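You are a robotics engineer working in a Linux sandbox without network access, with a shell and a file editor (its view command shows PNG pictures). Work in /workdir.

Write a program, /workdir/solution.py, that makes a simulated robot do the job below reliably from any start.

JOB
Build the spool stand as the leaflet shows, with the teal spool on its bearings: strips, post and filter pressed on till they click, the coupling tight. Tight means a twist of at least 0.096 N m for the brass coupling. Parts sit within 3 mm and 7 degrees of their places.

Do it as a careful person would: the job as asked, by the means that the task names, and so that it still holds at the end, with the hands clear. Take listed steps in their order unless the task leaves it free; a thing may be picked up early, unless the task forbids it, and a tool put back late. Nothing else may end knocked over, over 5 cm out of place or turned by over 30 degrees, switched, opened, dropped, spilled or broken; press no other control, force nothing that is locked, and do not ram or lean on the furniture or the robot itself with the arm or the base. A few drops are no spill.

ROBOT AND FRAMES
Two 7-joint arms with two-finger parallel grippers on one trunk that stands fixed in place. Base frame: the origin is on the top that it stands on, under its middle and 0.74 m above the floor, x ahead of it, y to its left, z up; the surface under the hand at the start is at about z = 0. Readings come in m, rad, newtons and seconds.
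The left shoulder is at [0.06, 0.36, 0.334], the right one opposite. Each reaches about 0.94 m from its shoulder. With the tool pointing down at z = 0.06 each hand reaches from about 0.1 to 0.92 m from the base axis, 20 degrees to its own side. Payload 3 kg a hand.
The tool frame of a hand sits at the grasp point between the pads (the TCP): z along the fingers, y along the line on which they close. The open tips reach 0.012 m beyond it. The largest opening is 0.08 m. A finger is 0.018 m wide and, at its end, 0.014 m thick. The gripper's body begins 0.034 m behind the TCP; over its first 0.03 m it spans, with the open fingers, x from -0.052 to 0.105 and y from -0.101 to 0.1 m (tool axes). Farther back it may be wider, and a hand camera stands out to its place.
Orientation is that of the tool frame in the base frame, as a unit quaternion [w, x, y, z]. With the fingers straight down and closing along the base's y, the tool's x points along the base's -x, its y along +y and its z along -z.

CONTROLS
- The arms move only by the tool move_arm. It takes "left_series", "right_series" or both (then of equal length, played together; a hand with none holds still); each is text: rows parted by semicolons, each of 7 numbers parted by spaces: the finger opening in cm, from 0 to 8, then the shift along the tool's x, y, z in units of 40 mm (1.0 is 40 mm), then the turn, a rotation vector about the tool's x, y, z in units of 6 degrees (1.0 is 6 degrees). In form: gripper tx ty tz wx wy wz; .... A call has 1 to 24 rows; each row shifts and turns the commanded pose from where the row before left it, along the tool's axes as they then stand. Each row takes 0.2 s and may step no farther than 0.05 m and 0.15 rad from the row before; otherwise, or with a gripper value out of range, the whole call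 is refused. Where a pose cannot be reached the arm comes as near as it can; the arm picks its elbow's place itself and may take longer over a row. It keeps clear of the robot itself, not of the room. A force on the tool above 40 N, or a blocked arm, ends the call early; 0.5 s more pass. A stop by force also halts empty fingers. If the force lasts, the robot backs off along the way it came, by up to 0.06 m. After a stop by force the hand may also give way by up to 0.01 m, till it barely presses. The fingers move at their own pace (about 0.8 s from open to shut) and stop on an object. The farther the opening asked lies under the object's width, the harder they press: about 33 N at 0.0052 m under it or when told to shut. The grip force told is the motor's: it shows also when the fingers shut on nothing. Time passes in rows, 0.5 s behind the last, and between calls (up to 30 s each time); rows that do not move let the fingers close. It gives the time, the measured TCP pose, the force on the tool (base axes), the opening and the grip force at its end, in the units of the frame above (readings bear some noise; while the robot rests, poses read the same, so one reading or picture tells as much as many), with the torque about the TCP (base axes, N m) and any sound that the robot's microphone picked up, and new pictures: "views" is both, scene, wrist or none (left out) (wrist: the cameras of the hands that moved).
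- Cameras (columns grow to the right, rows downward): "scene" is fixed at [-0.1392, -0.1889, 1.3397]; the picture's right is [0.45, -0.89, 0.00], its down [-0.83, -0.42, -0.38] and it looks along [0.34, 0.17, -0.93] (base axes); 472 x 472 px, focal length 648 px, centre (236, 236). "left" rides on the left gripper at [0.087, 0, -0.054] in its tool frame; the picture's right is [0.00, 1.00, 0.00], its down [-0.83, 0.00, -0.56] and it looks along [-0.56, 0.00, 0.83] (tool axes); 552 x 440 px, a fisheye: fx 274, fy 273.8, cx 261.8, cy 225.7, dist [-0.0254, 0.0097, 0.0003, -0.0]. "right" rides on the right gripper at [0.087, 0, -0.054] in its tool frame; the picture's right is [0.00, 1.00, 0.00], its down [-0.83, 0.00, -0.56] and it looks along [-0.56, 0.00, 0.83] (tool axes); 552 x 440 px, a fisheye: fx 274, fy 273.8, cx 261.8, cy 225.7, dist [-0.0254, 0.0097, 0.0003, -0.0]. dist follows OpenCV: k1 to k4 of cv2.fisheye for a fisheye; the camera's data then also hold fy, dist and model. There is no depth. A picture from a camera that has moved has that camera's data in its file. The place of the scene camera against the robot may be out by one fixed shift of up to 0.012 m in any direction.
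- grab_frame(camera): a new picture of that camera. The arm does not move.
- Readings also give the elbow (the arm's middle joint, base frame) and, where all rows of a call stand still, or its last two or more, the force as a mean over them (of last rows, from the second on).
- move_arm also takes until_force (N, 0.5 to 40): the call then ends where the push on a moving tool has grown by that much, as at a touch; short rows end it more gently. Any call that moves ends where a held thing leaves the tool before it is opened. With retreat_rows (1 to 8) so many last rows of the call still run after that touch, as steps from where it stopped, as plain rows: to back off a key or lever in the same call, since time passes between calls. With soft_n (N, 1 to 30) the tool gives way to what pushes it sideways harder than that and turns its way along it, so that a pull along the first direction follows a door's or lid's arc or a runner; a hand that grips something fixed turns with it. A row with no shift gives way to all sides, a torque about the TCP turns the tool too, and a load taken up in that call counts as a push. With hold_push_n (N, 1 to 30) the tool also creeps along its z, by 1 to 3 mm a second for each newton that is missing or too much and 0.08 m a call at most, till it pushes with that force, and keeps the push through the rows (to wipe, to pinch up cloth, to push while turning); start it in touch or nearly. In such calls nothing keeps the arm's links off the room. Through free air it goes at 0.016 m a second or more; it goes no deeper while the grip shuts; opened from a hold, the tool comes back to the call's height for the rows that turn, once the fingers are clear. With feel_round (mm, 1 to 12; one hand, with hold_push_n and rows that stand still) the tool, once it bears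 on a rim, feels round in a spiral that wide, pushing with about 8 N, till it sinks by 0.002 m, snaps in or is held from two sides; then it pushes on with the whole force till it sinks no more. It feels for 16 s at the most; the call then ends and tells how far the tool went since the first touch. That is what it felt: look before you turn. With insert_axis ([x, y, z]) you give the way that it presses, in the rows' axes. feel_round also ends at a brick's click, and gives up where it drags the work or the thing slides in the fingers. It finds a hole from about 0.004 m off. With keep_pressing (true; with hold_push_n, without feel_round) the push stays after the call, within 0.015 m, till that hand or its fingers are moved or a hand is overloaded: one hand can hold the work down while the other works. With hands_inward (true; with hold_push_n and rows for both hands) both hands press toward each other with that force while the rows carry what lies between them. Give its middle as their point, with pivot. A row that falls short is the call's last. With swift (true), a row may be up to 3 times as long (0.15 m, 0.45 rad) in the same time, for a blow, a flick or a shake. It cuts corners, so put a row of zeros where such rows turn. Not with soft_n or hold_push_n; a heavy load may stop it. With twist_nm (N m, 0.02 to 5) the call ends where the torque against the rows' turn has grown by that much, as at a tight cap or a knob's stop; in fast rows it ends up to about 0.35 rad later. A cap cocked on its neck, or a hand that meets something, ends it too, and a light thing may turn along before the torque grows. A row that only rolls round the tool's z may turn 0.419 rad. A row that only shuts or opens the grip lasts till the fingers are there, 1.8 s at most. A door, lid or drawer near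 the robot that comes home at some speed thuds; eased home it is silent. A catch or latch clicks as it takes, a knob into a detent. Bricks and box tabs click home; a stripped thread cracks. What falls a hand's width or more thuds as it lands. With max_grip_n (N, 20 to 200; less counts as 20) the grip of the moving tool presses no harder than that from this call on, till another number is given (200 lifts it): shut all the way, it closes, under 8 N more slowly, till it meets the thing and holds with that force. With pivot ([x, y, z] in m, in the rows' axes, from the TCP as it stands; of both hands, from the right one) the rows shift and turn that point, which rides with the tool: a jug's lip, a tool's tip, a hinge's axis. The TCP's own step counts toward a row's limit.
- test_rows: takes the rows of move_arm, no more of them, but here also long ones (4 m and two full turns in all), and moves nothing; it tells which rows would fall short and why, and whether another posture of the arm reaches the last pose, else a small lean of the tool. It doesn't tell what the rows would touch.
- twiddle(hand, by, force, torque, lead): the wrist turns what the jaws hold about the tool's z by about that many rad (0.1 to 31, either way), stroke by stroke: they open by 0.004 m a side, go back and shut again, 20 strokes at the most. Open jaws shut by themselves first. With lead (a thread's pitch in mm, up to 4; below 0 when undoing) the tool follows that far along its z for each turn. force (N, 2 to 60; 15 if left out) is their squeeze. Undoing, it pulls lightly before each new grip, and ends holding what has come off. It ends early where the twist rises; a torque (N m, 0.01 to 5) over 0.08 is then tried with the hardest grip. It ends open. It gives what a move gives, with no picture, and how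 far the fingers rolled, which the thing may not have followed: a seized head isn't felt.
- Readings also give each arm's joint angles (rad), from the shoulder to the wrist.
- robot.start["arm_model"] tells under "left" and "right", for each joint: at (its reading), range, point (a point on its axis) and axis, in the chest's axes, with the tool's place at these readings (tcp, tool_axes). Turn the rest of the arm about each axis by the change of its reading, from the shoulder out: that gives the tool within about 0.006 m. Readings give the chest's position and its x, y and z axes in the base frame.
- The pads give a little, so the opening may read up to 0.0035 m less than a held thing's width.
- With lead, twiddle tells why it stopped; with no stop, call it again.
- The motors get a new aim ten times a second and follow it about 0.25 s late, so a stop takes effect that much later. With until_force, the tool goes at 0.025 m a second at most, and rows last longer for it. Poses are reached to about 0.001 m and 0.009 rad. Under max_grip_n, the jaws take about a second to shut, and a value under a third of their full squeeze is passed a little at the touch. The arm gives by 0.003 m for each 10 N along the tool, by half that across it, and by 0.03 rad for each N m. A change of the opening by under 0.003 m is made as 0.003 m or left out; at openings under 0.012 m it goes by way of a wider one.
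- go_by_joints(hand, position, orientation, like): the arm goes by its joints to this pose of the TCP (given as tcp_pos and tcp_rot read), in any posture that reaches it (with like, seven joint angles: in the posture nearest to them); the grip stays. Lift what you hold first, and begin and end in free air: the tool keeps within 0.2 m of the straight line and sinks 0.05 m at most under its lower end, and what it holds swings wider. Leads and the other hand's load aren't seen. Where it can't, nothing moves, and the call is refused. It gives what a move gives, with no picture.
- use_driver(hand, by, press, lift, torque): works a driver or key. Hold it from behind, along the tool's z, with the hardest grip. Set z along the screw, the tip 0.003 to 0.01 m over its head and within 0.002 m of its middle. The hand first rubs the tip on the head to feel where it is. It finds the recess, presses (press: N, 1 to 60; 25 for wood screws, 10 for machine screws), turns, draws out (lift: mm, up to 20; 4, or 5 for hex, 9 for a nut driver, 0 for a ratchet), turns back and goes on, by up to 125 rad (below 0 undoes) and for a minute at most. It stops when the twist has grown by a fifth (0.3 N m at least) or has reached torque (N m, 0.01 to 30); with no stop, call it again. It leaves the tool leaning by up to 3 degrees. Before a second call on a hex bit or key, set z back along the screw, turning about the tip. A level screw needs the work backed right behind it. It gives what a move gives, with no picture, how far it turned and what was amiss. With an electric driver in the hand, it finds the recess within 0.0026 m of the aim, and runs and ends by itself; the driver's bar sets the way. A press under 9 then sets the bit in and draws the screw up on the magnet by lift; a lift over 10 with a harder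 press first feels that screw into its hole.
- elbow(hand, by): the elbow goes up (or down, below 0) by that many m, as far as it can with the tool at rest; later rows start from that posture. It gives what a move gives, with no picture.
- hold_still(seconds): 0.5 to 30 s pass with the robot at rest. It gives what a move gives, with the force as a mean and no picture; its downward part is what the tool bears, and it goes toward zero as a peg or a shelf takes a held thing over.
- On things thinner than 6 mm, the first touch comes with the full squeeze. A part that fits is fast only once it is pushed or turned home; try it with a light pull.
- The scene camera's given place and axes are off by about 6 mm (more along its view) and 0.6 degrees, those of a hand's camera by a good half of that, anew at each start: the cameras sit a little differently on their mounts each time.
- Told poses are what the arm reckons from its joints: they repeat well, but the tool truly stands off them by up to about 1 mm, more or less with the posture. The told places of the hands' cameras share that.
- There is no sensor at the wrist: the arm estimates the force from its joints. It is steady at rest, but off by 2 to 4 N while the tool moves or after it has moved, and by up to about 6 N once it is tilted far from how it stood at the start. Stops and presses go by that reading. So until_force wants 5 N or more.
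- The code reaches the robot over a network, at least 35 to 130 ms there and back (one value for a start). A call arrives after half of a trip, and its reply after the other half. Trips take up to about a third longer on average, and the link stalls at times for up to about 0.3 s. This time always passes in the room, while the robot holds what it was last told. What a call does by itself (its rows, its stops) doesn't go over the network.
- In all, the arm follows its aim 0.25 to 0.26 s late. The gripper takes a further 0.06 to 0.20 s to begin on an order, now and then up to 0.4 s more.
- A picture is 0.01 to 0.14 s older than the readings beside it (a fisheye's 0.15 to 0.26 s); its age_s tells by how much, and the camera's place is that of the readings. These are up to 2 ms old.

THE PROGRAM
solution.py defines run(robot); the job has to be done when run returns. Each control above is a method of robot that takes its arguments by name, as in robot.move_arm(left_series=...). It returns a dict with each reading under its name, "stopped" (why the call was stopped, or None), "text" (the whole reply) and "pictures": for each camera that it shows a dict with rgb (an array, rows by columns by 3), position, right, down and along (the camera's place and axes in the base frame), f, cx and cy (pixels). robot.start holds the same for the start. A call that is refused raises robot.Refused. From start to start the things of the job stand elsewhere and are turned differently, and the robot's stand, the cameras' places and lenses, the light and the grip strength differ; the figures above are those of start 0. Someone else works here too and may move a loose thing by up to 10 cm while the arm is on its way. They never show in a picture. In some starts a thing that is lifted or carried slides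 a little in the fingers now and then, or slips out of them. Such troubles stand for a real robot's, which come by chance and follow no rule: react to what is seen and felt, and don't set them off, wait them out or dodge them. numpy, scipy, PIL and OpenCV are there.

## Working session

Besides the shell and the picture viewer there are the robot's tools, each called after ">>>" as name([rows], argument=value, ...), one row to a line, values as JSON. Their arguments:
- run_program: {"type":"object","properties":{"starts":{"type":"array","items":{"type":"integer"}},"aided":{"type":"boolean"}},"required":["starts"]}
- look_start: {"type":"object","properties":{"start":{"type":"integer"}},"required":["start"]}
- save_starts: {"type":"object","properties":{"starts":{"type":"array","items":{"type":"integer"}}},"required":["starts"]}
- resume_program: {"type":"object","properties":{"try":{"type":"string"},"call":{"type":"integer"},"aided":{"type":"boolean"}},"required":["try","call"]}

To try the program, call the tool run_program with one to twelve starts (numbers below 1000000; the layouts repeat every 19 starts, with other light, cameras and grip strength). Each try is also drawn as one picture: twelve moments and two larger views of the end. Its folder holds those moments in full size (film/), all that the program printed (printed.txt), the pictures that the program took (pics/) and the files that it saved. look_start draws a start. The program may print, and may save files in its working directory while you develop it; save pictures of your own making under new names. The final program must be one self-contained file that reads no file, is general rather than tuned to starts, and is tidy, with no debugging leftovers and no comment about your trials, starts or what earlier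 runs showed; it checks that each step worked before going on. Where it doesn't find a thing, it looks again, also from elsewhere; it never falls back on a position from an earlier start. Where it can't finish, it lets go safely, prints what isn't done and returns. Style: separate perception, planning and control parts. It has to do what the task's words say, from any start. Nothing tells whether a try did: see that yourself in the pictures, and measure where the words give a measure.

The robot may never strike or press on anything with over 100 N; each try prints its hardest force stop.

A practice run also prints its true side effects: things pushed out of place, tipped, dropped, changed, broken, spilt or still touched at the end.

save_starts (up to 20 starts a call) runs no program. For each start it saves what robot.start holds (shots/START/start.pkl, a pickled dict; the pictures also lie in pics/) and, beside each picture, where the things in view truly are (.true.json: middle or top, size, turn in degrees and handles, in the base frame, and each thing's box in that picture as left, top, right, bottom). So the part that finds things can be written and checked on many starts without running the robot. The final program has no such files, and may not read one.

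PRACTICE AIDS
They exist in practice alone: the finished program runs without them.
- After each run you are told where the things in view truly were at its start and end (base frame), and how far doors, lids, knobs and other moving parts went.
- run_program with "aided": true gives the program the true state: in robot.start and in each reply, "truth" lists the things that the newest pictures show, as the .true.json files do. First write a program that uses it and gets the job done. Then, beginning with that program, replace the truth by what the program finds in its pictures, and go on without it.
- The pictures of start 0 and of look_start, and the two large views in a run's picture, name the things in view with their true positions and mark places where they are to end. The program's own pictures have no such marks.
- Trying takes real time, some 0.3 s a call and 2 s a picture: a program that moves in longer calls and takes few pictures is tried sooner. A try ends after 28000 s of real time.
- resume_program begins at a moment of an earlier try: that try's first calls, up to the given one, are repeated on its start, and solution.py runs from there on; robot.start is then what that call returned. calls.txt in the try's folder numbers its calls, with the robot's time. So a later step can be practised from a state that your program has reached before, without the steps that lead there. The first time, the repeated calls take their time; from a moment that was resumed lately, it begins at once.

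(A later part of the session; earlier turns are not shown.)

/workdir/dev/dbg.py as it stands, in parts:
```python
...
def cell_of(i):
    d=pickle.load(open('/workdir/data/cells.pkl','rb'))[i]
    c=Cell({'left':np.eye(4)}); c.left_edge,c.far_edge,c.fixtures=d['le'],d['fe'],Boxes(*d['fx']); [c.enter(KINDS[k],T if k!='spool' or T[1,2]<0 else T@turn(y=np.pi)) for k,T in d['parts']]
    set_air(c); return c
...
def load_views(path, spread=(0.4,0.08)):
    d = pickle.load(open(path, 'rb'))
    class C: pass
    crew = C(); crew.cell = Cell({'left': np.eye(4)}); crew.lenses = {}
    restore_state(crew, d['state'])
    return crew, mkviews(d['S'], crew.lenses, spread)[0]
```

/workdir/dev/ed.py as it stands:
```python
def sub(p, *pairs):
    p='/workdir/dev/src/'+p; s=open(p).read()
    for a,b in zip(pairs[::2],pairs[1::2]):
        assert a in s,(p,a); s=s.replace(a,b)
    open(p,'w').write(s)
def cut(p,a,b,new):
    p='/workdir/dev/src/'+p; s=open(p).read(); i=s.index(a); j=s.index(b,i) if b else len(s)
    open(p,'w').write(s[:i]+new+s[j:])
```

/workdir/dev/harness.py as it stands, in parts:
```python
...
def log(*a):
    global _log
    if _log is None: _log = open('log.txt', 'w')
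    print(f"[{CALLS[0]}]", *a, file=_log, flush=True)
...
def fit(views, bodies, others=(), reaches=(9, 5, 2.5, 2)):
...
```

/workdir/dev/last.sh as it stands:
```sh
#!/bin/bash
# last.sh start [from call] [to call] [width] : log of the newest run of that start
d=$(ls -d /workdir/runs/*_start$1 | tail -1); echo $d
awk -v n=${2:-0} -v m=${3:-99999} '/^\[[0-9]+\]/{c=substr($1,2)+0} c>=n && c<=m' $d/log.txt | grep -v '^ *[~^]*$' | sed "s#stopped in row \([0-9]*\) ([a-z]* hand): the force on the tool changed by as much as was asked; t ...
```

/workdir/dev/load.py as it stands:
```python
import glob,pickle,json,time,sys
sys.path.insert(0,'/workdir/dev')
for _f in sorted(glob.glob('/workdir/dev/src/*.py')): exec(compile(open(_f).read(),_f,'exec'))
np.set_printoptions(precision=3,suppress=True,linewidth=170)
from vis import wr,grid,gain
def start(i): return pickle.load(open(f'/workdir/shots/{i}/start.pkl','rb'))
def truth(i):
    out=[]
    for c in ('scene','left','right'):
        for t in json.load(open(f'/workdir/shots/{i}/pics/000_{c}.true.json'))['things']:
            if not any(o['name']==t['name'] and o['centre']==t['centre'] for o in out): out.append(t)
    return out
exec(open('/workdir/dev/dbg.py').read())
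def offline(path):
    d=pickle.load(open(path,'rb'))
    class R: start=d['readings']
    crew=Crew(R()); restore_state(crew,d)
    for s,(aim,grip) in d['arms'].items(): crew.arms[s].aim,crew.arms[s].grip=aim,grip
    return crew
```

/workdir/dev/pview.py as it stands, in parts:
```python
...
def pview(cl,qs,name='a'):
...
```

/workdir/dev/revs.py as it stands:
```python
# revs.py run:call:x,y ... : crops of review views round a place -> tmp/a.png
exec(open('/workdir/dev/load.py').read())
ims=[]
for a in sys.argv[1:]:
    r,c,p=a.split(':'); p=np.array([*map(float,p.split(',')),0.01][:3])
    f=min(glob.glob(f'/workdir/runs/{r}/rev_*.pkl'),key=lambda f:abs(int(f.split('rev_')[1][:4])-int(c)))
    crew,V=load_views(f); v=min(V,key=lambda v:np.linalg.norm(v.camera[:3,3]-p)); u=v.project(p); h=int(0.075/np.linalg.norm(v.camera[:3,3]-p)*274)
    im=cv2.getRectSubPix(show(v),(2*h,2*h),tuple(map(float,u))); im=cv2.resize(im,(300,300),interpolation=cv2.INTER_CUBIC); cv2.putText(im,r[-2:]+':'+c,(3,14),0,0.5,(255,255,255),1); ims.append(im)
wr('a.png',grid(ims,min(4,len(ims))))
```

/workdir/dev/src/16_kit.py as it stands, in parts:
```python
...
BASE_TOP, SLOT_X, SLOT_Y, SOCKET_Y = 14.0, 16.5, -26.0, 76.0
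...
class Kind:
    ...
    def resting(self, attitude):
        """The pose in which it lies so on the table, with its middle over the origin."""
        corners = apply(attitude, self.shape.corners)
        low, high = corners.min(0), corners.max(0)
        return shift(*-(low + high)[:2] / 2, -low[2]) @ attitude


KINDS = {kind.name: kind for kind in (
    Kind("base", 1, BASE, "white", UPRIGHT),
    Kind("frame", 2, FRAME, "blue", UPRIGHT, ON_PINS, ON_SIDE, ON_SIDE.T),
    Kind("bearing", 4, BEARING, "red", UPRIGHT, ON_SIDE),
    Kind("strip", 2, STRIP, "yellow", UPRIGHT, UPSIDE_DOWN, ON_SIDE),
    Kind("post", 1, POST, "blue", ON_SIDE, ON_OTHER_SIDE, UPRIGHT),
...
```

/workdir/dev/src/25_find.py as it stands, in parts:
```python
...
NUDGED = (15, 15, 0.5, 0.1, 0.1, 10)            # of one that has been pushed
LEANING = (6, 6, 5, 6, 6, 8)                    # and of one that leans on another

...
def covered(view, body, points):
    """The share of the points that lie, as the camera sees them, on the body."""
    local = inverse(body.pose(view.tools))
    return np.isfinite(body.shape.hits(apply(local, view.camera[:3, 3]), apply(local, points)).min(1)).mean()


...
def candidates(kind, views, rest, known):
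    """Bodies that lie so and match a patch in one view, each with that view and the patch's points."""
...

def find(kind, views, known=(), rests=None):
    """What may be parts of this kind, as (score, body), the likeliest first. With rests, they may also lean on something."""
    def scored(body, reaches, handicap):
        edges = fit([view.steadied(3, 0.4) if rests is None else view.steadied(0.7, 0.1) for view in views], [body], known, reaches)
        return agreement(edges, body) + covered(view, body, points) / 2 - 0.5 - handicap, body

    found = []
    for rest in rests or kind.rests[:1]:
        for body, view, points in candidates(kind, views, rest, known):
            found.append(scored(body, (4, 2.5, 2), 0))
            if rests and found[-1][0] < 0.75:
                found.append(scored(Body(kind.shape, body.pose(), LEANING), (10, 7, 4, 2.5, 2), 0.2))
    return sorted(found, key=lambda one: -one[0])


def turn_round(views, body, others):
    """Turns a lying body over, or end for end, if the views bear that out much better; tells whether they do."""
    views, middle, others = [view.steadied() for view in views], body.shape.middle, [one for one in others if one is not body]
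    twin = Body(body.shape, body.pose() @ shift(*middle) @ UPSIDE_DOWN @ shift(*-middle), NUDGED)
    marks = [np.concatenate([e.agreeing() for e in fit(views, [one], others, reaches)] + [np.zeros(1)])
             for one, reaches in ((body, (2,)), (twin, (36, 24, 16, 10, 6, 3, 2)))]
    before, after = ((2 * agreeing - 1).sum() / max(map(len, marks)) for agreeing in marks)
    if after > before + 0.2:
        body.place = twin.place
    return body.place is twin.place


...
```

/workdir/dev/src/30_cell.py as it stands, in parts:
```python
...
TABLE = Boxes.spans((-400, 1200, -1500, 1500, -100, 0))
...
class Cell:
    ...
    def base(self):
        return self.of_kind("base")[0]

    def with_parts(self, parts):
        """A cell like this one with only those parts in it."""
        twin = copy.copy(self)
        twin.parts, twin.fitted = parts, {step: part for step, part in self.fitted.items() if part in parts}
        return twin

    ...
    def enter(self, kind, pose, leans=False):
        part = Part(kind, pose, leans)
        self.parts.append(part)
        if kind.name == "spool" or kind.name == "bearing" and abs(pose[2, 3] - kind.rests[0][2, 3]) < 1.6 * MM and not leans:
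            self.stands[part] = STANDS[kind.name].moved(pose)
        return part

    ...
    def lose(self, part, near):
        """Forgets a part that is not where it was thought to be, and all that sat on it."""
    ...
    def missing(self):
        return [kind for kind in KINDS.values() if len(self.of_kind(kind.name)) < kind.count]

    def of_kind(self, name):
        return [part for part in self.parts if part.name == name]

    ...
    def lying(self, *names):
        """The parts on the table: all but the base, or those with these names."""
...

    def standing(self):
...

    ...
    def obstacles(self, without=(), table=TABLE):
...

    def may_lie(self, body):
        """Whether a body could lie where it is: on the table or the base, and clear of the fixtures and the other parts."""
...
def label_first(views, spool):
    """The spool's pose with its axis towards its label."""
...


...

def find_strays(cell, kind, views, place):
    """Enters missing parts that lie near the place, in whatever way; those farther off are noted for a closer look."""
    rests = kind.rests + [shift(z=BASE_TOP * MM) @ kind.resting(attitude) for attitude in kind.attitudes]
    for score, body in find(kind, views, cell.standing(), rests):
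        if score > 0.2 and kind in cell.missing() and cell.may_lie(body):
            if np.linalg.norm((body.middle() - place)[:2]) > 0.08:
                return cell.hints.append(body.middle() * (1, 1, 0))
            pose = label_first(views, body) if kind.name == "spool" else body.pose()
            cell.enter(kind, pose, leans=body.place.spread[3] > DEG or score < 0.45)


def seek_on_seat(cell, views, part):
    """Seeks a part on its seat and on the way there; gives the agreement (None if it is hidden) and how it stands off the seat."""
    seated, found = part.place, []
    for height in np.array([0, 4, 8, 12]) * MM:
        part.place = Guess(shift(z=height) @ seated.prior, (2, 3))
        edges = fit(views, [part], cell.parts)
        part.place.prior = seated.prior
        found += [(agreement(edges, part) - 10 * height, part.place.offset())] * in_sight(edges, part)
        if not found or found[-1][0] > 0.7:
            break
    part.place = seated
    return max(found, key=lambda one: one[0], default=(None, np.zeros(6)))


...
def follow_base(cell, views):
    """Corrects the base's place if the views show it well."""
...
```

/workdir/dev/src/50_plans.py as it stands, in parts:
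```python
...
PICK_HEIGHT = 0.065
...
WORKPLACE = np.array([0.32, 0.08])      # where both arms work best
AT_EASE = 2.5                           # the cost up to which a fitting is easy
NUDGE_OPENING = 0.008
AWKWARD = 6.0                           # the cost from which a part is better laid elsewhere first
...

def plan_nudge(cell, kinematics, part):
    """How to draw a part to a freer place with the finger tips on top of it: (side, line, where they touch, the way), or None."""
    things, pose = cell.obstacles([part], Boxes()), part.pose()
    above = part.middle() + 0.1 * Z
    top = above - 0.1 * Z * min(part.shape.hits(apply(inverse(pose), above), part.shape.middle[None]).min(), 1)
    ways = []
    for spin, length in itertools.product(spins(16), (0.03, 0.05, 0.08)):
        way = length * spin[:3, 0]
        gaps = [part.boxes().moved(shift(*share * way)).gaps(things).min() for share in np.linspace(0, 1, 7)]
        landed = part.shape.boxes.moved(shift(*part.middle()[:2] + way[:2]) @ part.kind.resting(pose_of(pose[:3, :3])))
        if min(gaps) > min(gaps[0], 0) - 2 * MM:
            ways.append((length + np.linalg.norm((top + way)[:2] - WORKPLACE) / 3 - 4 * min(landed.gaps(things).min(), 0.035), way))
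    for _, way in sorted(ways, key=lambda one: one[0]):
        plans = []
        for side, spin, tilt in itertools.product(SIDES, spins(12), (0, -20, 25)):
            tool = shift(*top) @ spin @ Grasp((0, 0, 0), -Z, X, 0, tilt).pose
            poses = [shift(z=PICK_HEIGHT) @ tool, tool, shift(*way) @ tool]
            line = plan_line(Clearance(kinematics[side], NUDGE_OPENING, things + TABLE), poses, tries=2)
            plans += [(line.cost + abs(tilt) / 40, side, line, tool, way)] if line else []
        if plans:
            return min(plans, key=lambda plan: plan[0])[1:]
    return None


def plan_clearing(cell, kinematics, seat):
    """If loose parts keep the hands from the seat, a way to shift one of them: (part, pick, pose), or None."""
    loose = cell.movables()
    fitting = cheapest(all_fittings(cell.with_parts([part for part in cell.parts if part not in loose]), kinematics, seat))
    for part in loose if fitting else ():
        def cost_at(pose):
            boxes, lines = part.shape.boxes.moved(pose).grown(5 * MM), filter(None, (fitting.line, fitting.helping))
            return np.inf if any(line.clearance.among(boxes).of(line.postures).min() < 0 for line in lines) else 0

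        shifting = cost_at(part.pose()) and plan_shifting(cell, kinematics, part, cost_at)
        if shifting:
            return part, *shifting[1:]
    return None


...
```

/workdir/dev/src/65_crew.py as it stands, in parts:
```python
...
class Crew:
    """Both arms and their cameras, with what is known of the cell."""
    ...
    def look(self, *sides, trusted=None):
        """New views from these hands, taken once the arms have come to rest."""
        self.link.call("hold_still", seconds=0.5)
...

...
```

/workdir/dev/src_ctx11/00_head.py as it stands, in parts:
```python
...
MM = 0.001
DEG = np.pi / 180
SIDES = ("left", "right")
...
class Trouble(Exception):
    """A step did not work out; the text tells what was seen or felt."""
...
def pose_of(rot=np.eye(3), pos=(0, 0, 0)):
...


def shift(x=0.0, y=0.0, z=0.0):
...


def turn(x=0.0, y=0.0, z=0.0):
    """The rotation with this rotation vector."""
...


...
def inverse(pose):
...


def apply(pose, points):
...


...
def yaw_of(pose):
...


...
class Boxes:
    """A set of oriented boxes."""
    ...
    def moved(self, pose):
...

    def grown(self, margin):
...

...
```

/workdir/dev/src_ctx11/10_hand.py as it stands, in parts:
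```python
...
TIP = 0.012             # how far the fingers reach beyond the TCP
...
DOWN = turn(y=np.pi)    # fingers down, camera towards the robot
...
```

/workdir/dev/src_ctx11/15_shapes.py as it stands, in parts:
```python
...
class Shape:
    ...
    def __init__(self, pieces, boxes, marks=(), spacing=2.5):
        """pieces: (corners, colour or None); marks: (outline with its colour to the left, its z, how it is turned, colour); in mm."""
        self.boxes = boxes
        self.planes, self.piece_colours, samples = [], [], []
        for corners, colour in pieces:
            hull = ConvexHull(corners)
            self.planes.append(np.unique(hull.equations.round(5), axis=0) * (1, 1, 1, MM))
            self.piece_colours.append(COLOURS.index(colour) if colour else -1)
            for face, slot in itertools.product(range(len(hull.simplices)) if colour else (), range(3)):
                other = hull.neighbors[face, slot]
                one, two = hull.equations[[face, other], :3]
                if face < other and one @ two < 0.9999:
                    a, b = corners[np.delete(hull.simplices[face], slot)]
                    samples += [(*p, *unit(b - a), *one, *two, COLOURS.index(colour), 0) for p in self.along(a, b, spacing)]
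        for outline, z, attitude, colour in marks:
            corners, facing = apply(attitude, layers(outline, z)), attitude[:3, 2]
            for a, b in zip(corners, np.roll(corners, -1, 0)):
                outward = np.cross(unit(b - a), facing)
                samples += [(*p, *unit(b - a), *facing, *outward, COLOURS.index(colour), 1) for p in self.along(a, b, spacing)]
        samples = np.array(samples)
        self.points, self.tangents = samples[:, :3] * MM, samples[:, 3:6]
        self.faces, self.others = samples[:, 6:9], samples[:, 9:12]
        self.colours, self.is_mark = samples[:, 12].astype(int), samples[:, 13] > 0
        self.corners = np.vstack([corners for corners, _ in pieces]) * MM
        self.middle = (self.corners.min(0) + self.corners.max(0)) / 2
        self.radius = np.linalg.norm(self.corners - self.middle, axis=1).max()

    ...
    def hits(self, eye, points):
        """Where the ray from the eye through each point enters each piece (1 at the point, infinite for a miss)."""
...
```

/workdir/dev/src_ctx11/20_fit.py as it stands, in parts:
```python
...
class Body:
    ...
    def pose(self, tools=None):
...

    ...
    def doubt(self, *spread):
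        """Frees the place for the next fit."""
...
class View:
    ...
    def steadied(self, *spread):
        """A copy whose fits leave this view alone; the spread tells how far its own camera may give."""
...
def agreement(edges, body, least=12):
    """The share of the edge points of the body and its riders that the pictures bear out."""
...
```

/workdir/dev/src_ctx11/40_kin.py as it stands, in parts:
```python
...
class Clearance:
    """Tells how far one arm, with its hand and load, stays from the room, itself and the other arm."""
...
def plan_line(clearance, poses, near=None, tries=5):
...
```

```bash
cd /workdir && python3 - <<'E'
import sys; sys.path.insert(0,'dev')
from ed import *
sub('15_shapes.py','''        self.radius = np''','''        self.core = pieces[0][0].mean(0) * MM       # the middle of the main piece
        self.radius = np''')
cut('50_plans.py','def plan_nudge(','def plan_clearing(','''def ways_out(part, things):
    """Shifts that take a part clear of the things without driving it into them, the best first."""
    boxes, middle, ways = part.boxes(), part.middle(), []
    flat = part.shape.boxes.moved(shift(*middle[:2]) @ part.kind.resting(pose_of(part.pose()[:3, :3])))
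    for spin, length in itertools.product(spins(16), (0.03, 0.05, 0.08)):
        way = length * spin[:3, 0]
        gaps = [boxes.moved(shift(*share * way)).gaps(things).min() for share in np.linspace(0, 1, 7)]
        if min(gaps) > min(gaps[0], 0) - 2 * MM:
            room = min(flat.moved(shift(*way)).gaps(things).min(), 0.035)
            ways.append((length - 4 * room + 2 * max(np.linalg.norm((middle + way)[:2] - WORKPLACE), 0.15), way))
    return [way for _, way in sorted(ways, key=lambda one: one[0])]


def plan_nudge(cell, kinematics, part):
    """How to draw a part to a freer place with the finger tips on top of it: (side, line, touching pose, shift), or None."""
    things, core = cell.obstacles([part], Boxes()), part.shape.core
    above = apply(part.pose(), core) + 0.1 * Z
    top = above - 0.1 * Z * part.shape.hits(apply(inverse(part.pose()), above), core[None]).min()
    clearances = {side: Clearance(kinematics[side], NUDGE_OPENING, things + TABLE) for side in SIDES}
    tools = [(abs(tilt) / 30, shift(*top) @ spin @ DOWN @ turn(y=tilt * DEG) @ shift(9 * MM * np.sign(tilt), 0, -TIP))
             for spin in spins(24) for tilt in (0, -20, -30, -38, 25, 50)]
    touches = [(slant + line.cost, side, tool) for slant, tool in tools for side in SIDES
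               for line in [plan_line(clearances[side], [shift(z=PICK_HEIGHT) @ tool, tool], tries=2)] if line]
    for way in ways_out(part, things):
        for _, side, tool in sorted(touches, key=lambda touch: touch[0])[:12]:
            line = plan_line(clearances[side], [shift(z=PICK_HEIGHT) @ tool, tool, shift(*way) @ tool])
            if line:
                return side, line, tool, way
    return None


''')
sub('50_plans.py','NUDGE_OPENING = 0.008','NUDGE_OPENING = 0.005')
E
export OMP_NUM_THREADS=1; python3 - <<'E'
exec(open('dev/load.py').read())
import types
for tilt in (-30,30):
    T=DOWN @ turn(y=tilt * DEG) @ shift(9 * MM * np.sign(tilt), 0, -TIP); print(apply(T,np.array([(.009,0,.012),(-.009,0,.012)]))/MM)
for i in (9,17):
    crew=Crew(types.SimpleNamespace(start=start(i))); c=cell_of(i); p=c.of_kind('coupling')[0]; c=c.with_parts([p]); t=time.time()
    r=plan_nudge(c,crew.kinematics,p); print(r and (r[0],r[1].cost,r[2][:3,2],r[3]),time.time()-t)
E
```

```text
[[ 0.     0.     0.   ]
 [15.588  0.     9.   ]]
[[-15.588   0.      9.   ]
 [ -0.      0.      0.   ]]
('right', np.float64(1.4875593602594765), array([-0.616,  0.   , -0.788]), array([ 0.031, -0.074,  0.   ])) 0.23994803428649902
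('right', np.float64(0.568531779931032), array([-0.766,  0.   , -0.643]), array([ 0.011, -0.028,  0.   ])) 0.2711293697357178
```

```bash
cd /workdir && python3 - <<'E'
import sys; sys.path.insert(0,'dev')
from ed import *
sub('50_plans.py','for way in ways_out(part, things):','for way in ways_out(part, things + clearances["left"].feet.grown(0.03)):')
E
python3 dev/build.py dev/harness.py dev/x_drop.py; dev/par.sh dev/mock.py 9 17 | cut -c1-500
```

```text
17 done 9 calls 820 z 0.56/0.29 carry 9.3 stray 0.15 gap 41@('frame', -1) 77s slide-base-press-79 slide-strip-press0 ('coupling',) ^^
  File "/workdir/dev/mock.py", line 51, in nudge
    t=time.time(); side,line,touch,way=plan_nudge(crew.cell,crew.kinematics,part); S['notes'].append(f'nudge-{part.name} {way.round(2)} {time.time()-t:.0f}s'); crew.arms[side].set_grip(NUDGE_OPENING); crew.travel(side,line); part.hand_to(None,shift(*way)@part.pose(),*LYING)
                   ^^^^^^^^^^^^^^^^^^^
TypeError: cannot unpack non-iterable NoneType object

9 done 12 calls 1057 z 0.57/0.30 carry 11.5 stray 0.02 gap 26@('filter',) 115s slide-base nowatch be slide-strip-press0 nudge-coupling [ 0.06 -0.06  0.  ] 0s
```

>>> run_program(starts=[12,3], aided=true)

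```text
start 12: the program ran to its end; ended at 3041 s after 2132 calls; force stops 0; side effects: none; picture: runs/070_start12/film.png
truly, at the start (base frame, m): white stand base middle [0.309, -0.011, 0.007], turned -92.0 degrees; blue side frame middle [0.077, 0.128, 0.012], turned -173.0 degrees; blue side frame middle [0.322, 0.292, 0.012], turned 99.0 degrees; ball bearing middle [0.226, -0.153, 0.015], turned -90.0 degrees; ball bearing middle [0.268, -0.153, 0.015], turned -90.0 degrees; ball bearing middle [0.31, -0.153, 0.015], turned -90.0 degrees; ball bearing middle [0.352, -0.152, 0.015], turned -90.0 degrees; teal filament spool middle [0.402, -0.247, 0.084], turned 6.0 degrees; yellow cover strip middle [0.413, 0.16, 0.005], turned -102.0 degrees; yellow cover strip middle [0.471, 0.153, 0.005], turned -88.0 degrees; blue guide post middle [0.404, 0.306, 0.01], turned 16.0 degrees; brass coupling middle [0.36, 0.388, 0.009], turned -175.0 degrees; pink dust filter middle [0.207, 0.116, 0.011], turned -59.0 degrees; leaflet middle [0.623, -0.049, 0.133], turned -93.0 degrees; grey spool chock middle [0.402, -0.247, 0.011], turned -84.0 degrees; blue radio module middle [0.425, -0.395, 0.007], turned -90.0 degrees
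truly, at the end (base frame, m): white stand base middle [0.309, -0.011, 0.007], turned -92.0 degrees; blue side frame middle [0.077, 0.128, 0.012], turned -173.0 degrees; ball bearing middle [0.226, -0.154, 0.015], turned -93.0 degrees; ball bearing middle [0.268, -0.155, 0.015], turned -92.0 degrees; ball bearing middle [0.202, 0.033, 0.004], turned 177.0 degrees; teal filament spool middle [0.402, -0.247, 0.084], turned 6.0 degrees; yellow cover strip middle [0.413, 0.16, 0.004], turned -102.0 degrees; yellow cover strip middle [0.443, -0.013, 0.014], turned -139.0 degrees; blue guide post middle [0.33, -0.125, 0.013], turned 144.0 degrees; brass coupling middle [0.317, -0.008, 0.023], turned -87.0 degrees; pink dust filter middle [0.337, 0.078, 0.011], turned 27.0 degrees
done 0 calls 2132

start 3: the program ran to its end; ended at 2171 s after 1576 calls; force stops 0; side effects: none; picture: runs/070_start3/film.png
truly, at the start (base frame, m): white stand base middle [0.329, -0.006, 0.007], turned 87.0 degrees; blue side frame middle [0.478, 0.307, 0.012], turned 112.0 degrees; blue side frame middle [0.364, 0.135, 0.012], turned -92.0 degrees; ball bearing middle [0.174, -0.125, 0.015], turned -103.0 degrees; ball bearing middle [0.215, -0.134, 0.015], turned -103.0 degrees; ball bearing middle [0.256, -0.144, 0.015], turned -103.0 degrees; ball bearing middle [0.297, -0.153, 0.015], turned -103.0 degrees; teal filament spool middle [0.353, -0.26, 0.084], turned -12.0 degrees; yellow cover strip middle [0.428, 0.135, 0.005], turned -93.0 degrees; yellow cover strip middle [0.477, 0.153, 0.005], turned -91.0 degrees; blue guide post middle [0.266, 0.341, 0.01], turned 96.0 degrees; brass coupling middle [0.238, 0.272, 0.009], turned -83.0 degrees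; pink dust filter middle [0.29, 0.191, 0.011], turned -32.0 degrees; leaflet middle [0.617, -0.002, 0.133], turned -91.0 degrees; blue radio module middle [0.425, -0.395, 0.007], turned -90.0 degrees; grey spool chock middle [0.353, -0.26, 0.011], turned -102.0 degrees
truly, at the end (base frame, m): white stand base middle [0.329, -0.006, 0.007], turned 87.0 degrees; blue side frame middle [0.478, 0.307, 0.012], turned 112.0 degrees; blue side frame middle [0.472, -0.085, 0.012], turned -74.0 degrees; ball bearing middle [0.308, 0.026, 0.025], turned -73.0 degrees; ball bearing middle [0.218, -0.125, 0.015], turned -99.0 degrees; ball bearing middle [0.388, 0.129, 0.004], turned 74.0 degrees; ball bearing middle [0.3, -0.138, 0.015], turned -102.0 degrees; teal filament spool middle [0.353, -0.26, 0.084], turned -12.0 degrees; yellow cover strip middle [0.387, -0.155, 0.005], turned 59.0 degrees; yellow cover strip middle [0.477, 0.153, 0.005], turned -91.0 degrees; blue guide post middle [0.316, 0.106, 0.01], turned -90.0 degrees; brass coupling middle [0.437, -0.225, 0.009], turned 170.0 degrees; pink dust filter middle [0.241, -0.099, 0.011], turned -28.0 degrees; leaflet middle [0.617, -0.002, 0.133], turned -91.0 degrees; grey spool chock middle [0.353, -0.26, 0.011], turned -102.0 degrees; grey bearing holder middle [0.239, -0.128, 0.008], turned -99.0 degrees
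done 0 calls 1576
```

```bash
cd /workdir && cat > dev/drops.sh <<'E'
#!/bin/bash
for s in "$@"; do d=$(ls -d /workdir/runs/*_start$s | tail -1); echo == $d; awk '/NOTE trial/{f=1} f' $d/log.txt | grep -E "NOTE (after|failed|skip|trou)|enter|LOSE|TROUBLE|>> (pick_up|slide|nudge)|Error" | grep -v "NOTE failed" | sed 's/  */ /g; s/\[ /[/g; s/@.*//; s/NOTE after missing//; s/stopped in row.*//; s/>> //; s/ tilt.*//' | cut -c1-130 | awk '/^\[[0-9]+\] \[/{print $0; next}{printf "%s; ", $0}'; echo; done
E
chmod +x dev/drops.sh; dev/drops.sh 12 3
```

```text
== /workdir/runs/070_start12
[46] pick_up strip left; [96] LOSE strip [0.303 0.045 0.148]; [112] enter strip mid [0.34 0.033 0.027] up [-0. 1. 0.] ; [112]  [] 11s [[0.413, 0.16, 0.005], [0.34, 0.032, 0.028]]; [112] pick_up frame right; [164] LOSE frame [0.254 -0.063 0.145]; [180] enter frame mid [0.249 -0.07 0.023] up [0.18 0.2 0.96] LEANS; [192]  [] 21s [[0.077, 0.128, 0.012], [0.249, -0.07, 0.023]]; [192] pick_up post left; [239] LOSE post [0.382 -0.067 0.158]; [252] enter post mid [0.329 -0.118 0.013] up [-1. 0. 0.] ; [264]  [] 17s [[0.33, -0.117, 0.013]]; [264] pick_up coupling left; [314] LOSE coupling [0.326 -0.059 0.093]; [327] enter coupling mid [0.347 -0.054 0.023] up [0. 1. -0.] ; [327]  [] 12s [[0.347, -0.054, 0.023]]; [327] pick_up filter right; [375] LOSE filter [0.394 -0.022 0.172]; [389] enter filter mid [0.469 -0.037 0.011] up [0. 1. -0.] ; [401]  [] 15s [[0.468, -0.038, 0.011]]; [401] pick_up bearing left; [451] LOSE bearing [0.277 0.039 0.171]; [467] enter bearing mid [0.248 0.036 0.017] up [-0. -0. 1.] ; [467]  [] 9s [[0.226, -0.154, 0.015], [0.268, -0.154, 0.015], [0.249, 0.035, 0.018], [0.352, -0.157, 0.015]]; [467] pick_up strip left; [491] LOSE strip [0.419 0.136 0.16 ]; [504] enter strip mid [0.43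 0.116 0.022] up [0. 1. -0.] LEANS; [518]  [] 17s [[0.413, 0.16, 0.005], [0.412, 0.121, 0.023]]; [518] pick_up frame left; [569] LOSE frame [0.325 -0.011 0.125]; [582] LOSE post [0.331 -0.118 0.012]; [582] LOSE coupling [0.349 -0.053 0.023]; [608] enter coupling mid [0.346 -0.054 0.023] up [-0. 1. 0.] ; [800]  ['frame', 'post'] 173s [[0.077, 0.128, 0.012], [0.382, -0.077, 0.025]]; [800] NOTE skipped; [800] pick_up coupling left; [851] LOSE coupling [0.346 0.026 0.162]; [868] enter coupling mid [0.317 -0.007 0.023] up [-0. 1. -0.] ; [887] enter post mid [0.33 -0.125 0.013] up [-1. -0. 0.] ; [1097]  ['frame'] 171s [[0.317, -0.008, 0.023]]; [1097] pick_up filter right; [1123] pick_up filter left; [1173] LOSE filter [0.305 0.044 0.104]; [1192] enter filter mid [0.337 0.079 0.011] up [-0. 1. 0.] ; [1401]  ['frame'] 151s [[0.337, 0.078, 0.011]]; [1401] pick_up bearing left; [1447] LOSE bearing [0.203 0.006 0.088]; [1464] enter bearing mid [0.202 0.034 0.004] up [0. 0. 1.] ; [1479] enter frame mid [0.388 -0.076 0.012] up [0. -0. 1.] LEANS; [1491] LOSE frame [0.388 -0.074 0.012]; [1665]  ['frame'] 152s [[0.226, -0.154, 0.015], [0.268, -0.155, 0.015], [0.202, 0.033, 0.004], [0.352, -0.16, 0.015]]; [1665] pick_up strip left; [1673] TROUBLE the strip lies the other way round ; [1890] pick_up strip left; [1914] LOSE strip [0.418 -0.054 0.094]; [1930] enter strip mid [0.442 -0.012 0.014] up [-0. 1. 0.] ; [2132]  ['frame'] 131s [[0.413, 0.16, 0.004], [0.443, -0.013, 0.014]]; [2132] NOTE skipped; 
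== /workdir/runs/070_start3
[46] pick_up strip left; [94] LOSE strip [0.304 -0.067 0.154]; [107] enter strip mid [0.257 -0.052 0.005] up [-0. 0. 1.] ; [107]  [] 10s [[0.257, -0.054, 0.011], [0.477, 0.153, 0.005]]; [107] pick_up frame right; [159] LOSE frame [0.416 -0.024 0.08 ]; [173] enter frame mid [0.433 -0.011 0.024] up [0.21 0.12 0.97] LEANS; [185]  [] 21s [[0.478, 0.307, 0.012], [0.432, -0.01, 0.025]]; [185] pick_up post right; [215] pick_up post right; [262] LOSE post [0.313 0.043 0.127]; [288] enter post mid [0.318 0.129 0.01 ] up [0. 1. -0.] ; [288]  [] 22s [[0.319, 0.129, 0.01]]; [288] pick_up coupling right; [319] pick_up coupling left; [368] LOSE coupling [0.249 -0.032 0.173]; [380] LOSE strip [0.256 -0.054 0.004]; [380] enter strip mid [0.246 -0.089 0.004] up [0. -0. 1.] ; [396] enter coupling mid [0.295 0.075 0.009] up [-0. 1. 0.] ; [410]  [] 35s [[0.296, 0.075, 0.009]]; [410] pick_up filter right; [444] pick_up filter left; [456] TROUBLE the filter is not where it should be ; [471] LOSE filter [0.378 0.093 0.011]; [484] enter filter mid [0.375 0.186 0.011] up [-0. 1. -0.] ; [500] pick_up filter right; [547] LOSE filter [0.29 -0.103 0.156]; [563] enter filter mid [0.281 -0.136 0.012] up [0. 1. 0.] ; [575]  [] 20s [[0.281, -0.135, 0.015]]; [575] pick_up bearing left; [628] LOSE bearing [0.348 0.095 0.095]; [643] enter bearing mid [0.388 0.128 0.003] up [-0. -0. 1.] ; [658]  [] 18s [[0.174, -0.125, 0.015], [0.215, -0.134, 0.015], [0.388, 0.129, 0.004], [0.297, -0.153, 0.015]]; [658] slide strip right; [670] TROUBLE the right arm ended 1 mm short: ; [699] slide strip left; [718] pick_up strip right; [770] LOSE strip [0.311 -0.076 0.119]; [787] enter strip mid [0.299 -0.094 0.004] up [0. -0. 1.] ; [800]  [] 20s [[0.298, -0.093, 0.005], [0.477, 0.153, 0.005]]; [800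] pick_up frame right; [829] TROUBLE the frame is not where it should be ; [845] LOSE frame [0.265 0.176 0.024]; [845] enter frame mid [0.264 0.177 0.012] up [-0. 0. 1.] ; [860] pick_up frame left; [912] LOSE frame [0.359 -0.06 0.116]; [925] LOSE strip [0.299 -0.092 0.004]; [925] enter frame mid [0.323 -0.092 0.023] up [0.06 -0. 1. ] LEANS; [938] enter strip mid [0.278 -0.08 0.004] up [-0. 0. 1.] ; [938]  [] 24s [[0.478, 0.307, 0.012], [0.323, -0.092, 0.023]]; [938] pick_up post right; [985] LOSE post [0.398 0.096 0.134]; [1010] enter post mid [0.315 0.106 0.01 ] up [-0. 1. -0.] ; [1023] LOSE strip [0.278 -0.081 0.004]; [1035] enter strip mid [0.285 -0.083 0.005] up [-0. -0. -1.] LEANS; [1035]  [] 42s [[0.316, 0.106, 0.01]]; [1035] pick_up coupling right; [1061] pick_up coupling left; [1114] LOSE coupling [0.453 -0.137 0.147]; [1145] enter coupling mid [0.437 -0.225 0.009] up [-0. 1. -0.] ; [1159]  [] 36s [[0.437, -0.225, 0.009]]; [1159] nudge filter; [1170] LOSE filter [0.27 -0.107 0.014]; [1187] LOSE bearing [0.299 -0.152 0.014]; [1187] LOSE bearing [0.215 -0.136 0.014]; [1187] LOSE bearing [0.176 -0.12 0.014]; [1187] LOSE strip [0.284 -0.083 0.004]; [1187] enter bearing mid [0.218 -0.125 0.015] up [-0. -0. 1.] ; [1187] enter bearing mid [0.301 -0.138 0.014] up [-0. 0. 1.] ; [1187] enter strip mid [0.28 -0.082 0.004] up [-0. 0. 1.] LEANS; [1187] enter filter mid [0.276 -0.113 0.014] up [-0. 0.97 0.24] LEANS; [1204] enter bearing mid [0.177 -0.118 0.014] up [-0. 0. 1.] ; [1217] nudge filter; [1217] TROUBLE no hand can get at the filter ; [1230] LOSE strip [0.28 -0.081 0.005]; [1243] enter strip mid [0.28 -0.081 0.004] up [0. 0. 1.] LEANS; [1243] nudge filter; [1243] TROUBLE no hand can get at the filter ; [1256] nudge filter; [1256] TROUBLE no hand can get at the filter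 ; [1256] pick_up bearing left; [1309] LOSE bearing [0.301 0.021 0.132]; [1324] enter bearing mid [0.308 0.026 0.025] up [0. 1. 0.] ; [1324]  [] 12s [[0.308, 0.026, 0.025], [0.218, -0.125, 0.015], [0.388, 0.129, 0.004], [0.301, -0.138, 0.015]]; [1324] nudge strip; [1334] LOSE strip [0.204 -0.054 -0.001]; [1352] LOSE filter [0.276 -0.114 0.014]; [1352] enter strip mid [0.238 -0.065 0.004] up [0. -0. 1.] ; [1352] enter filter mid [0.241 -0.099 0.011] up [-0. 1. -0.] ; [1378] nudge strip; [1390] LOSE strip [0.216 -0.044 0.004]; [1407] enter strip mid [0.222 -0.051 0.004] up [-0. -0. 1.] ; [1420] pick_up strip left; [1473] LOSE strip [0.426 -0.123 0.161]; [1486] enter strip mid [0.387 -0.155 0.004] up [0. -0. 1.] ; [1499]  [] 19s [[0.387, -0.155, 0.005], [0.477, 0.153, 0.005]]; [1499] pick_up frame right; [1548] LOSE frame [0.302 -0.047 0.147]; [1576] enter frame mid [0.473 -0.086 0.012] up [0. -0. 1.] ; [1576]  [] 19s [[0.478, 0.307, 0.012], [0.472, -0.085, 0.012]]; 
```

```bash
cd /workdir && python3 dev/revs.py 070_start12:582:0.382,-0.077 070_start12:1479:0.382,-0.077 070_start12:504:0.412,0.121 070_start3:107:0.257,-0.054 070_start3:1187:0.276,-0.113 070_start3:1243:0.276,-0.1 070_start3:1352:0.24,-0.08 070_start3:1407:0.222,-0.051; dev/last.sh 3 1160 1171 130 | grep "t="; dev/last.sh 3 1328 1334 130 | grep "t="; dev/last.sh 3 1385 1390 130 | grep "t="; dev/last.sh 3 452 456 130;  dev/last.sh 3 824 829 130
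```

```text
[1160] t=1581.6 move l [475.5 292.6 269.6] F [3.1 1.1 2.] w5.0 g0 {'max_grip_n': 200} 
[1161] t=1583.0 move r [348.1 26.9 190.2] F [0.6 -0.4 -0.6] w70.3 g0 
[1162] t=1585.9 go_b r [481.4 -417. 231.] F [0.9 2.6 1.8] w70.3 g0 
[1163] t=1587.8 go_b l [444.6 64.5 238.4] F [2.9 0. 0.4] w5.0 g0 
[1164] t=1589.8 go_b l [279. -137.6 190.4] F [2.3 0.8 1.9] w5.0 g0 
[1165] t=1591.0 move l [280.4 -137.4 102.] F [2.3 0.7 1.] w5.0 g0 
[1166] t=1591.9 move l [280.2 -137.9 58.] F [2.6 0.7 2.] w5.0 g0 
[1167] t=1594.5 move l [280.6 -138.1 37.8] F [2.9 2.3 2.] w5.0 g0 {'until_force': 6} STOP10
[1168] t=1596.6 move l [267.6 -110.5 38.2] F [0.1 0.1 10.4] w5.3 g1 {'hold_push_n': 7} 
[1169] t=1598.0 move l [268.3 -109.9 51.6] F [1.1 -0.7 1.2] w5.0 g0 
[1170] t=1598.9 move l [268.2 -108.7 100.7] F [1.4 -0.8 2.] w5.0 g0 
[1171] t=1600.4 move l [268.1 -109.1 189.4] F [0.8 -0.1 2.] w5.0 g0 
[1328] t=1833.3 go_b l [276.6 -80.6 190.5] F [4.1 1.7 1.] w5.0 g0 
[1329] t=1834.7 move l [276.9 -80.8 83.5] F [2.8 3. 2.3] w5.0 g0 
[1330] t=1835.6 move l [277.4 -80.7 38.] F [3.3 2. 2.6] w5.0 g0 
[1331] t=1837.6 move l [276.9 -80.8 23.3] F [2.2 0.8 2.8] w5.0 g0 {'until_force': 6} STOP7
[1332] t=1842.3 move l [203.2 -49.2 23.4] F [2.4 -0.6 4.2] w5.0 g0 {'hold_push_n': 7} 
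[1333] t=1843.7 move l [203.1 -48.7 38.6] F [3.1 1.8 1.7] w5.0 g0 
[1334] t=1844.6 move l [203. -49.1 87.4] F [4.2 2.4 0.4] w5.0 g0 
[1385] t=1923.0 move l [237.4 -65.6 85.3] F [2.2 0.2 0.6] w5.0 g0 
[1386] t=1924.0 move l [237.2 -65.8 41.] F [2.9 1. 0.9] w5.0 g0 
[1387] t=1926.4 move l [238.4 -65.9 21.3] F [3.4 1.6 0.4] w5.0 g0 {'until_force': 6} STOP9
[1388] t=1928.5 move l [217.8 -45.1 21.3] F [5.8 -0.7 6.6] w5.0 g0 {'hold_push_n': 7} 
[1389] t=1929.9 move l [216.2 -43.8 35.8] F [2.7 -0.2 -1.4] w5.0 g0 
[1390] t=1930.8 move l [217.1 -44.4 84.5] F [2.6 2.7 -0.2] w5.0 g0 
/workdir/runs/070_start3
[453] fit fi 0.99 n72 [-0.9 -0.4 -0.1 0. 0. 0.1]
[453] err filter[-0.2 -0.4 -0.1]
[453] fit fi 0.99 n72 [-0.1 0.1 -0.1 0. 0. 0.]
[453] fit
[454] t=622.5 move l [394.3 84.3 42.] F [1.7 0.9 3.] w29.5 g0 
[456] fit fi 0.10 n72 [-0.8 -1.4 -0. -0. -0. -1.3]
[456] fit fi 0.10 n72 [-1. -1.4 0. 0. 0. -1.4]
[456] fit fi 0.10 n72 [-1.1 -1.3 -0. -0. -0. -1.5]
[456] fit fi 0.11 n72 [-0.9 -1.3 -0. -0. -0. -1.3]
[456] TROUBLE the filter is not where it should be @ sight:2198<come_down:2308<pick_up:2319
[456] NOTE failed the filter is not where it should be
[456] >> back_off
[456] CHECKPOINT 0456
/workdir/runs/070_start3
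[824] t=1116.3 move r [264.8 175.3 25.7] F [0. -0.4 0.8] w48.0 g43 {'until_force': 6} 
[825] t=1117.5 move r [264.7 175.3 25.7] F [0.2 -0.5 1.] w57.0 g0 {'max_grip_n': 200} 
[826] t=1118.8 move r [264.5 174.6 41.4] F [-1.1 0.8 -0.2] w57.0 g0 
[827] t=1119.8 move r [264.8 174.5 89.9] F [0.3 -0.4 0.2] w57.0 g0 
[829] fit fr 0.33 n141 [1.6 2.6 -0.2 0. -0. -0.6]
[829] fit fr 0.34 n141 [1.7 2.6 -0.2 0. -0. -0.6]
[829] fit fr 0.38 n141 [1.6 2.5 -0.2 0. -0. -0.6]
[829] fit fr 0.35 n141 [1.7 2.6 -0.2 0. -0. -0.6]
[829] TROUBLE the frame is not where it should be @ sight:2198<lay:2345
[829] NOTE failed the frame is not where it should be
[829] >> back_off
[829] CHECKPOINT 0829
[829] >> review
[829] >> look_at 
```

View /workdir/tmp/a.png

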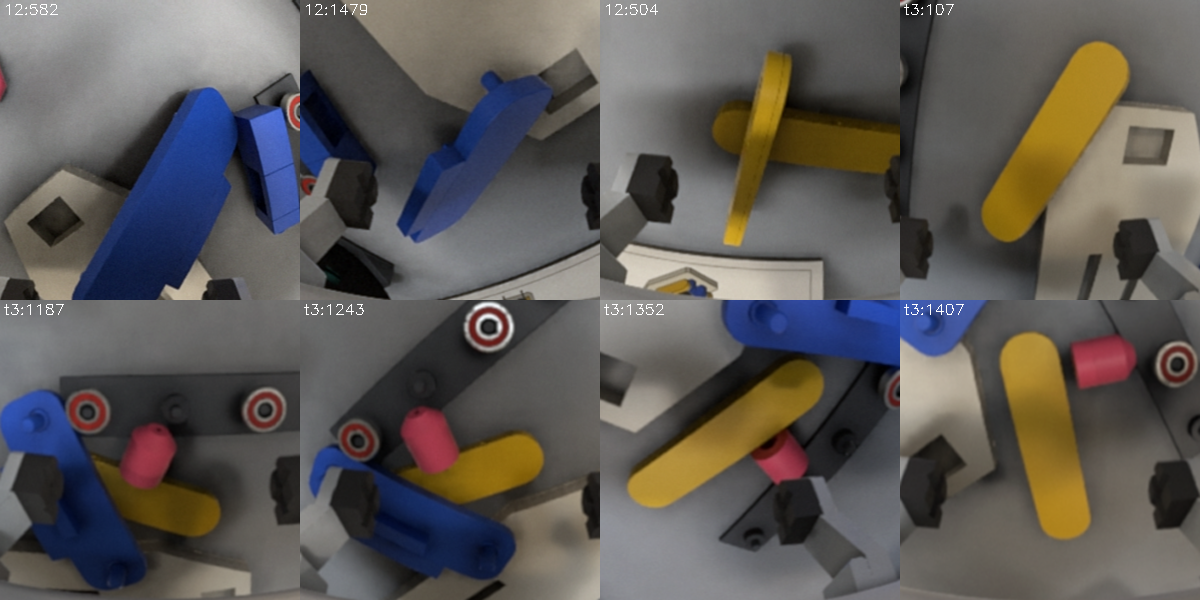

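```bash
cd /workdir && python3 - <<'E'
import sys; sys.path.insert(0,'dev')
from ed import *
cut('25_find.py','def find(kind,','def turn_round(','''def find(kind, views, known=(), rests=None, leaning=False):
    """What may be parts of this kind, as (score, body), the likeliest first. Leaning parts need only lie near one of the rests."""
    found = []
    for rest in rests or kind.rests[:1]:
        for body, view, points in candidates(kind, views, rest, known):
            cameras = [other.steadied(0.7, 0.1) if rests else other.steadied(3, 0.4) for other in views]
            edges = fit(cameras, [body.doubt(*LEANING) if leaning else body], known, (14, 10, 7) * leaning + (4, 2.5, 2))
            found.append((agreement(edges, body) + covered(view, body, points) / 2 - 0.5 - 0.15 * leaning, body))
    return sorted(found, key=lambda one: -one[0])


''')
cut('30_cell.py','def find_strays(','def seek_on_seat(','''def find_strays(cell, kind, views, place):
    """Enters missing parts that lie near the place, in whatever way; those farther off are noted for a closer look."""
    rests = kind.rests + [shift(z=BASE_TOP * MM) @ kind.resting(attitude) for attitude in kind.attitudes]
    found = [(score, body) for score, body in find(kind, views, cell.standing(), rests) if cell.may_lie(body)]
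    if not found or found[0][0] < 0.7:
        found += find(kind, views, cell.standing(), [kind.resting(turn(x=k * np.pi / 6)) for k in range(12)], leaning=True)
    for score, body in sorted(found, key=lambda one: -one[0]):
        if score > 0.2 and kind in cell.missing() and cell.may_lie(body):
            if np.linalg.norm((body.middle() - place)[:2]) > 0.08:
                return cell.hints.append(body.middle() * (1, 1, 0))
            pose = label_first(views, body) if kind.name == "spool" else body.pose()
            cell.enter(kind, pose, leans=body.place.spread[3] > DEG or score < 0.45)


''')
sub('25_find.py','LEANING = (6, 6, 5, 6, 6, 8) ','LEANING = (8, 8, 6, 9, 9, 9) ')
s=open('dev/mock.py').read()
s=s.replace("side,line,touch,way=plan_nudge(crew.cell,crew.kinematics,part);","plan=plan_nudge(crew.cell,crew.kinematics,part)\n    if not plan: raise Trouble('no nudge')\n    side,line,touch,way=plan;")
open('dev/mock.py','w').write(s)
E
cat > dev/t_stray.py <<'E'
exec(open('/workdir/dev/load.py').read())
for a in sys.argv[1:]:
    r,c,name,p=a.split(':'); p=np.array([*map(float,p.split(','))])
    f=min(glob.glob(f'/workdir/runs/{r}/rev_*.pkl'),key=lambda f:abs(int(f.split('rev_')[1][:4])-int(c)))
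    crew,V=load_views(f); cell=crew.cell; V=[v.steadied(.7,.1) for v in V]; t=time.time(); follow_base(cell,V)
    for q in cell.lying(name):
        if np.linalg.norm(q.middle()-p)<.03: cell.lose(q,p)
    cell.hints=[]; n=len(cell.parts); find_strays(cell,KINDS[name],V,p)
    print(a,[(((q.middle()-p)/MM).round(1),q.pose()[2,:3].round(2),q.spread is LEANING,round(agreement(fit(V,[q],cell.parts,(2,)),q),2)) for q in cell.parts[n:]],cell.hints,f'{time.time()-t:.0f}s')
E
dev/par.sh dev/t_stray.py 070_start12:582:frame:0.382,-0.077,0.025 070_start12:1479:frame:0.382,-0.077,0.025 070_start12:504:strip:0.412,0.121,0.023 070_start3:107:strip:0.257,-0.054,0.011 070_start3:563:filter:0.281,-0.135,0.015 070_start12:180:frame:0.249,-0.07,0.023 070_start3:173:frame:0.432,-0.01,0.025 070_start3:925:frame:0.323,-0.092,0.023 069_start3:729:post:0.406,0.165,0.015 069_start12:477:bearing:0.451,0.15,0.009 069_start3:302:coupling:0.277,-0.145,0.013 069_start12:283:post:0.331,-0.144,0.017; dev/par.sh dev/mock.py 17 | cut -c1-400
```

```text
070_start12:582:frame:0.382,-0.077,0.025 [] [] 3s
070_start12:504:strip:0.412,0.121,0.023 [(array([25.3, -6.4, -1.4]), array([0., 1., 0.]), True, np.float64(0.48))] [] 3s
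070_start12:1479:frame:0.382,-0.077,0.025 [(array([ 0.3, -0.1, -0.4]), array([ 0.16, -0.7 , -0.69]), True, np.float64(0.92))] [] 9s
070_start3:563:filter:0.281,-0.135,0.015 [(array([-0.9, -0.1, -3.4]), array([0., 1., 0.]), False, np.float64(0.77))] [] 2s
070_start3:107:strip:0.257,-0.054,0.011 [(array([-0.1,  2. , -6.3]), array([ 0., -0.,  1.]), False, np.float64(0.73))] [] 7s
070_start12:180:frame:0.249,-0.07,0.023 [(array([0. , 0.2, 0.1]), array([0.18, 0.2 , 0.96]), True, np.float64(0.92))] [] 11s
070_start3:173:frame:0.432,-0.01,0.025 [(array([ 0.9, -0.5, -1.2]), array([0.21, 0.12, 0.97]), True, np.float64(0.96))] [] 10s
069_start3:729:post:0.406,0.165,0.015 [(array([-0.5, -0.4, -1. ]), array([-0.43,  0.9 ,  0.04]), True, np.float64(0.95))] [] 8s
070_start3:925:frame:0.323,-0.092,0.023 [(array([ 0. , -0.7, -0.4]), array([0.06, 0.  , 1.  ]), True, np.float64(0.9))] [] 10s
069_start12:477:bearing:0.451,0.15,0.009 [(array([-1.6,  0.9, -5.5]), array([ 0., -0.,  1.]), False, np.float64(0.81))] [] 1s
069_start12:283:post:0.331,-0.144,0.017 [(array([ 1.4, -2.9, -3.8]), array([-1., -0.,  0.]), False, np.float64(0.86))] [] 3s
069_start3:302:coupling:0.277,-0.145,0.013 [(array([-2.4,  1.2, -3.9]), array([0., 1., 0.]), False, np.float64(0.89))] [] 5s
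17 done 9 calls 989 z 0.58/0.29 carry 9.3 stray 0.15 gap 41@('frame', -1) 230s slide-base-press-79 slide-strip-press0 ('coupling',) Trouble: no nudge. ('coupling',) GIVEUP there have been too many troubles
```

```bash
cd /workdir && sed -i 's/found\[0\]\[0\] < 0.7:/found[0][0] < 0.88:/' dev/src/30_cell.py && sed -i 's/- 0.15 \* leaning/- 0.1 * leaning/' dev/src/25_find.py && dev/par.sh dev/t_stray.py 070_start3:107:strip:0.257,-0.054,0.011 070_start3:563:filter:0.281,-0.135,0.015 070_start12:327:coupling:0.347,-0.054,0.023 070_start12:467:bearing:0.249,0.035,0.018 070_start12:252:post:0.33,-0.117,0.013 070_start3:643:bearing:0.388,0.129,0.004; export OMP_NUM_THREADS=1; python3 - <<'E'
exec(open('/workdir/dev/pview.py').read().split("if __name__")[0])
import types
c,arms,step=pickle.load(open('tmp/gu_17.pkl','rb')); crew=Crew(types.SimpleNamespace(start=start(17))); p=c.of_kind('coupling')[0]
print(c.base.pose()[:2,3],yaw_of(c.base.pose())/DEG,p.middle())
cl=Clearance(crew.kinematics['left'],.005,c.obstacles([p],Boxes())); pview(cl,[arms['left'][0]])
E
```

```text
070_start3:107:strip:0.257,-0.054,0.011 [(array([-0.2, -0.1, -0.2]), array([0.  , 0.56, 0.83]), True, np.float64(0.81))] [] 6s
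070_start3:563:filter:0.281,-0.135,0.015 [(array([ 0.2, -0.2, -0.5]), array([-0.03,  1.  , -0.  ]), True, np.float64(0.92))] [] 10s
070_start12:467:bearing:0.249,0.035,0.018 [(array([-0.6,  1.3, -0.6]), array([-0., -0.,  1.]), False, np.float64(1.0))] [] 1s
070_start12:252:post:0.33,-0.117,0.013 [(array([-0.4, -0.4, -0.4]), array([-1.,  0., -0.]), False, np.float64(0.67))] [] 6s
070_start3:643:bearing:0.388,0.129,0.004 [(array([-0.1, -0.8, -0.6]), array([-0., -0.,  1.]), False, np.float64(1.0))] [] 1s
070_start12:327:coupling:0.347,-0.054,0.023 [(array([ 0.1, -0.1, -0.1]), array([ 0.,  1., -0.]), False, np.float64(0.8))] [] 16s
[0.344 0.342] 116.80087092532919 [0.171 0.299 0.009]
```

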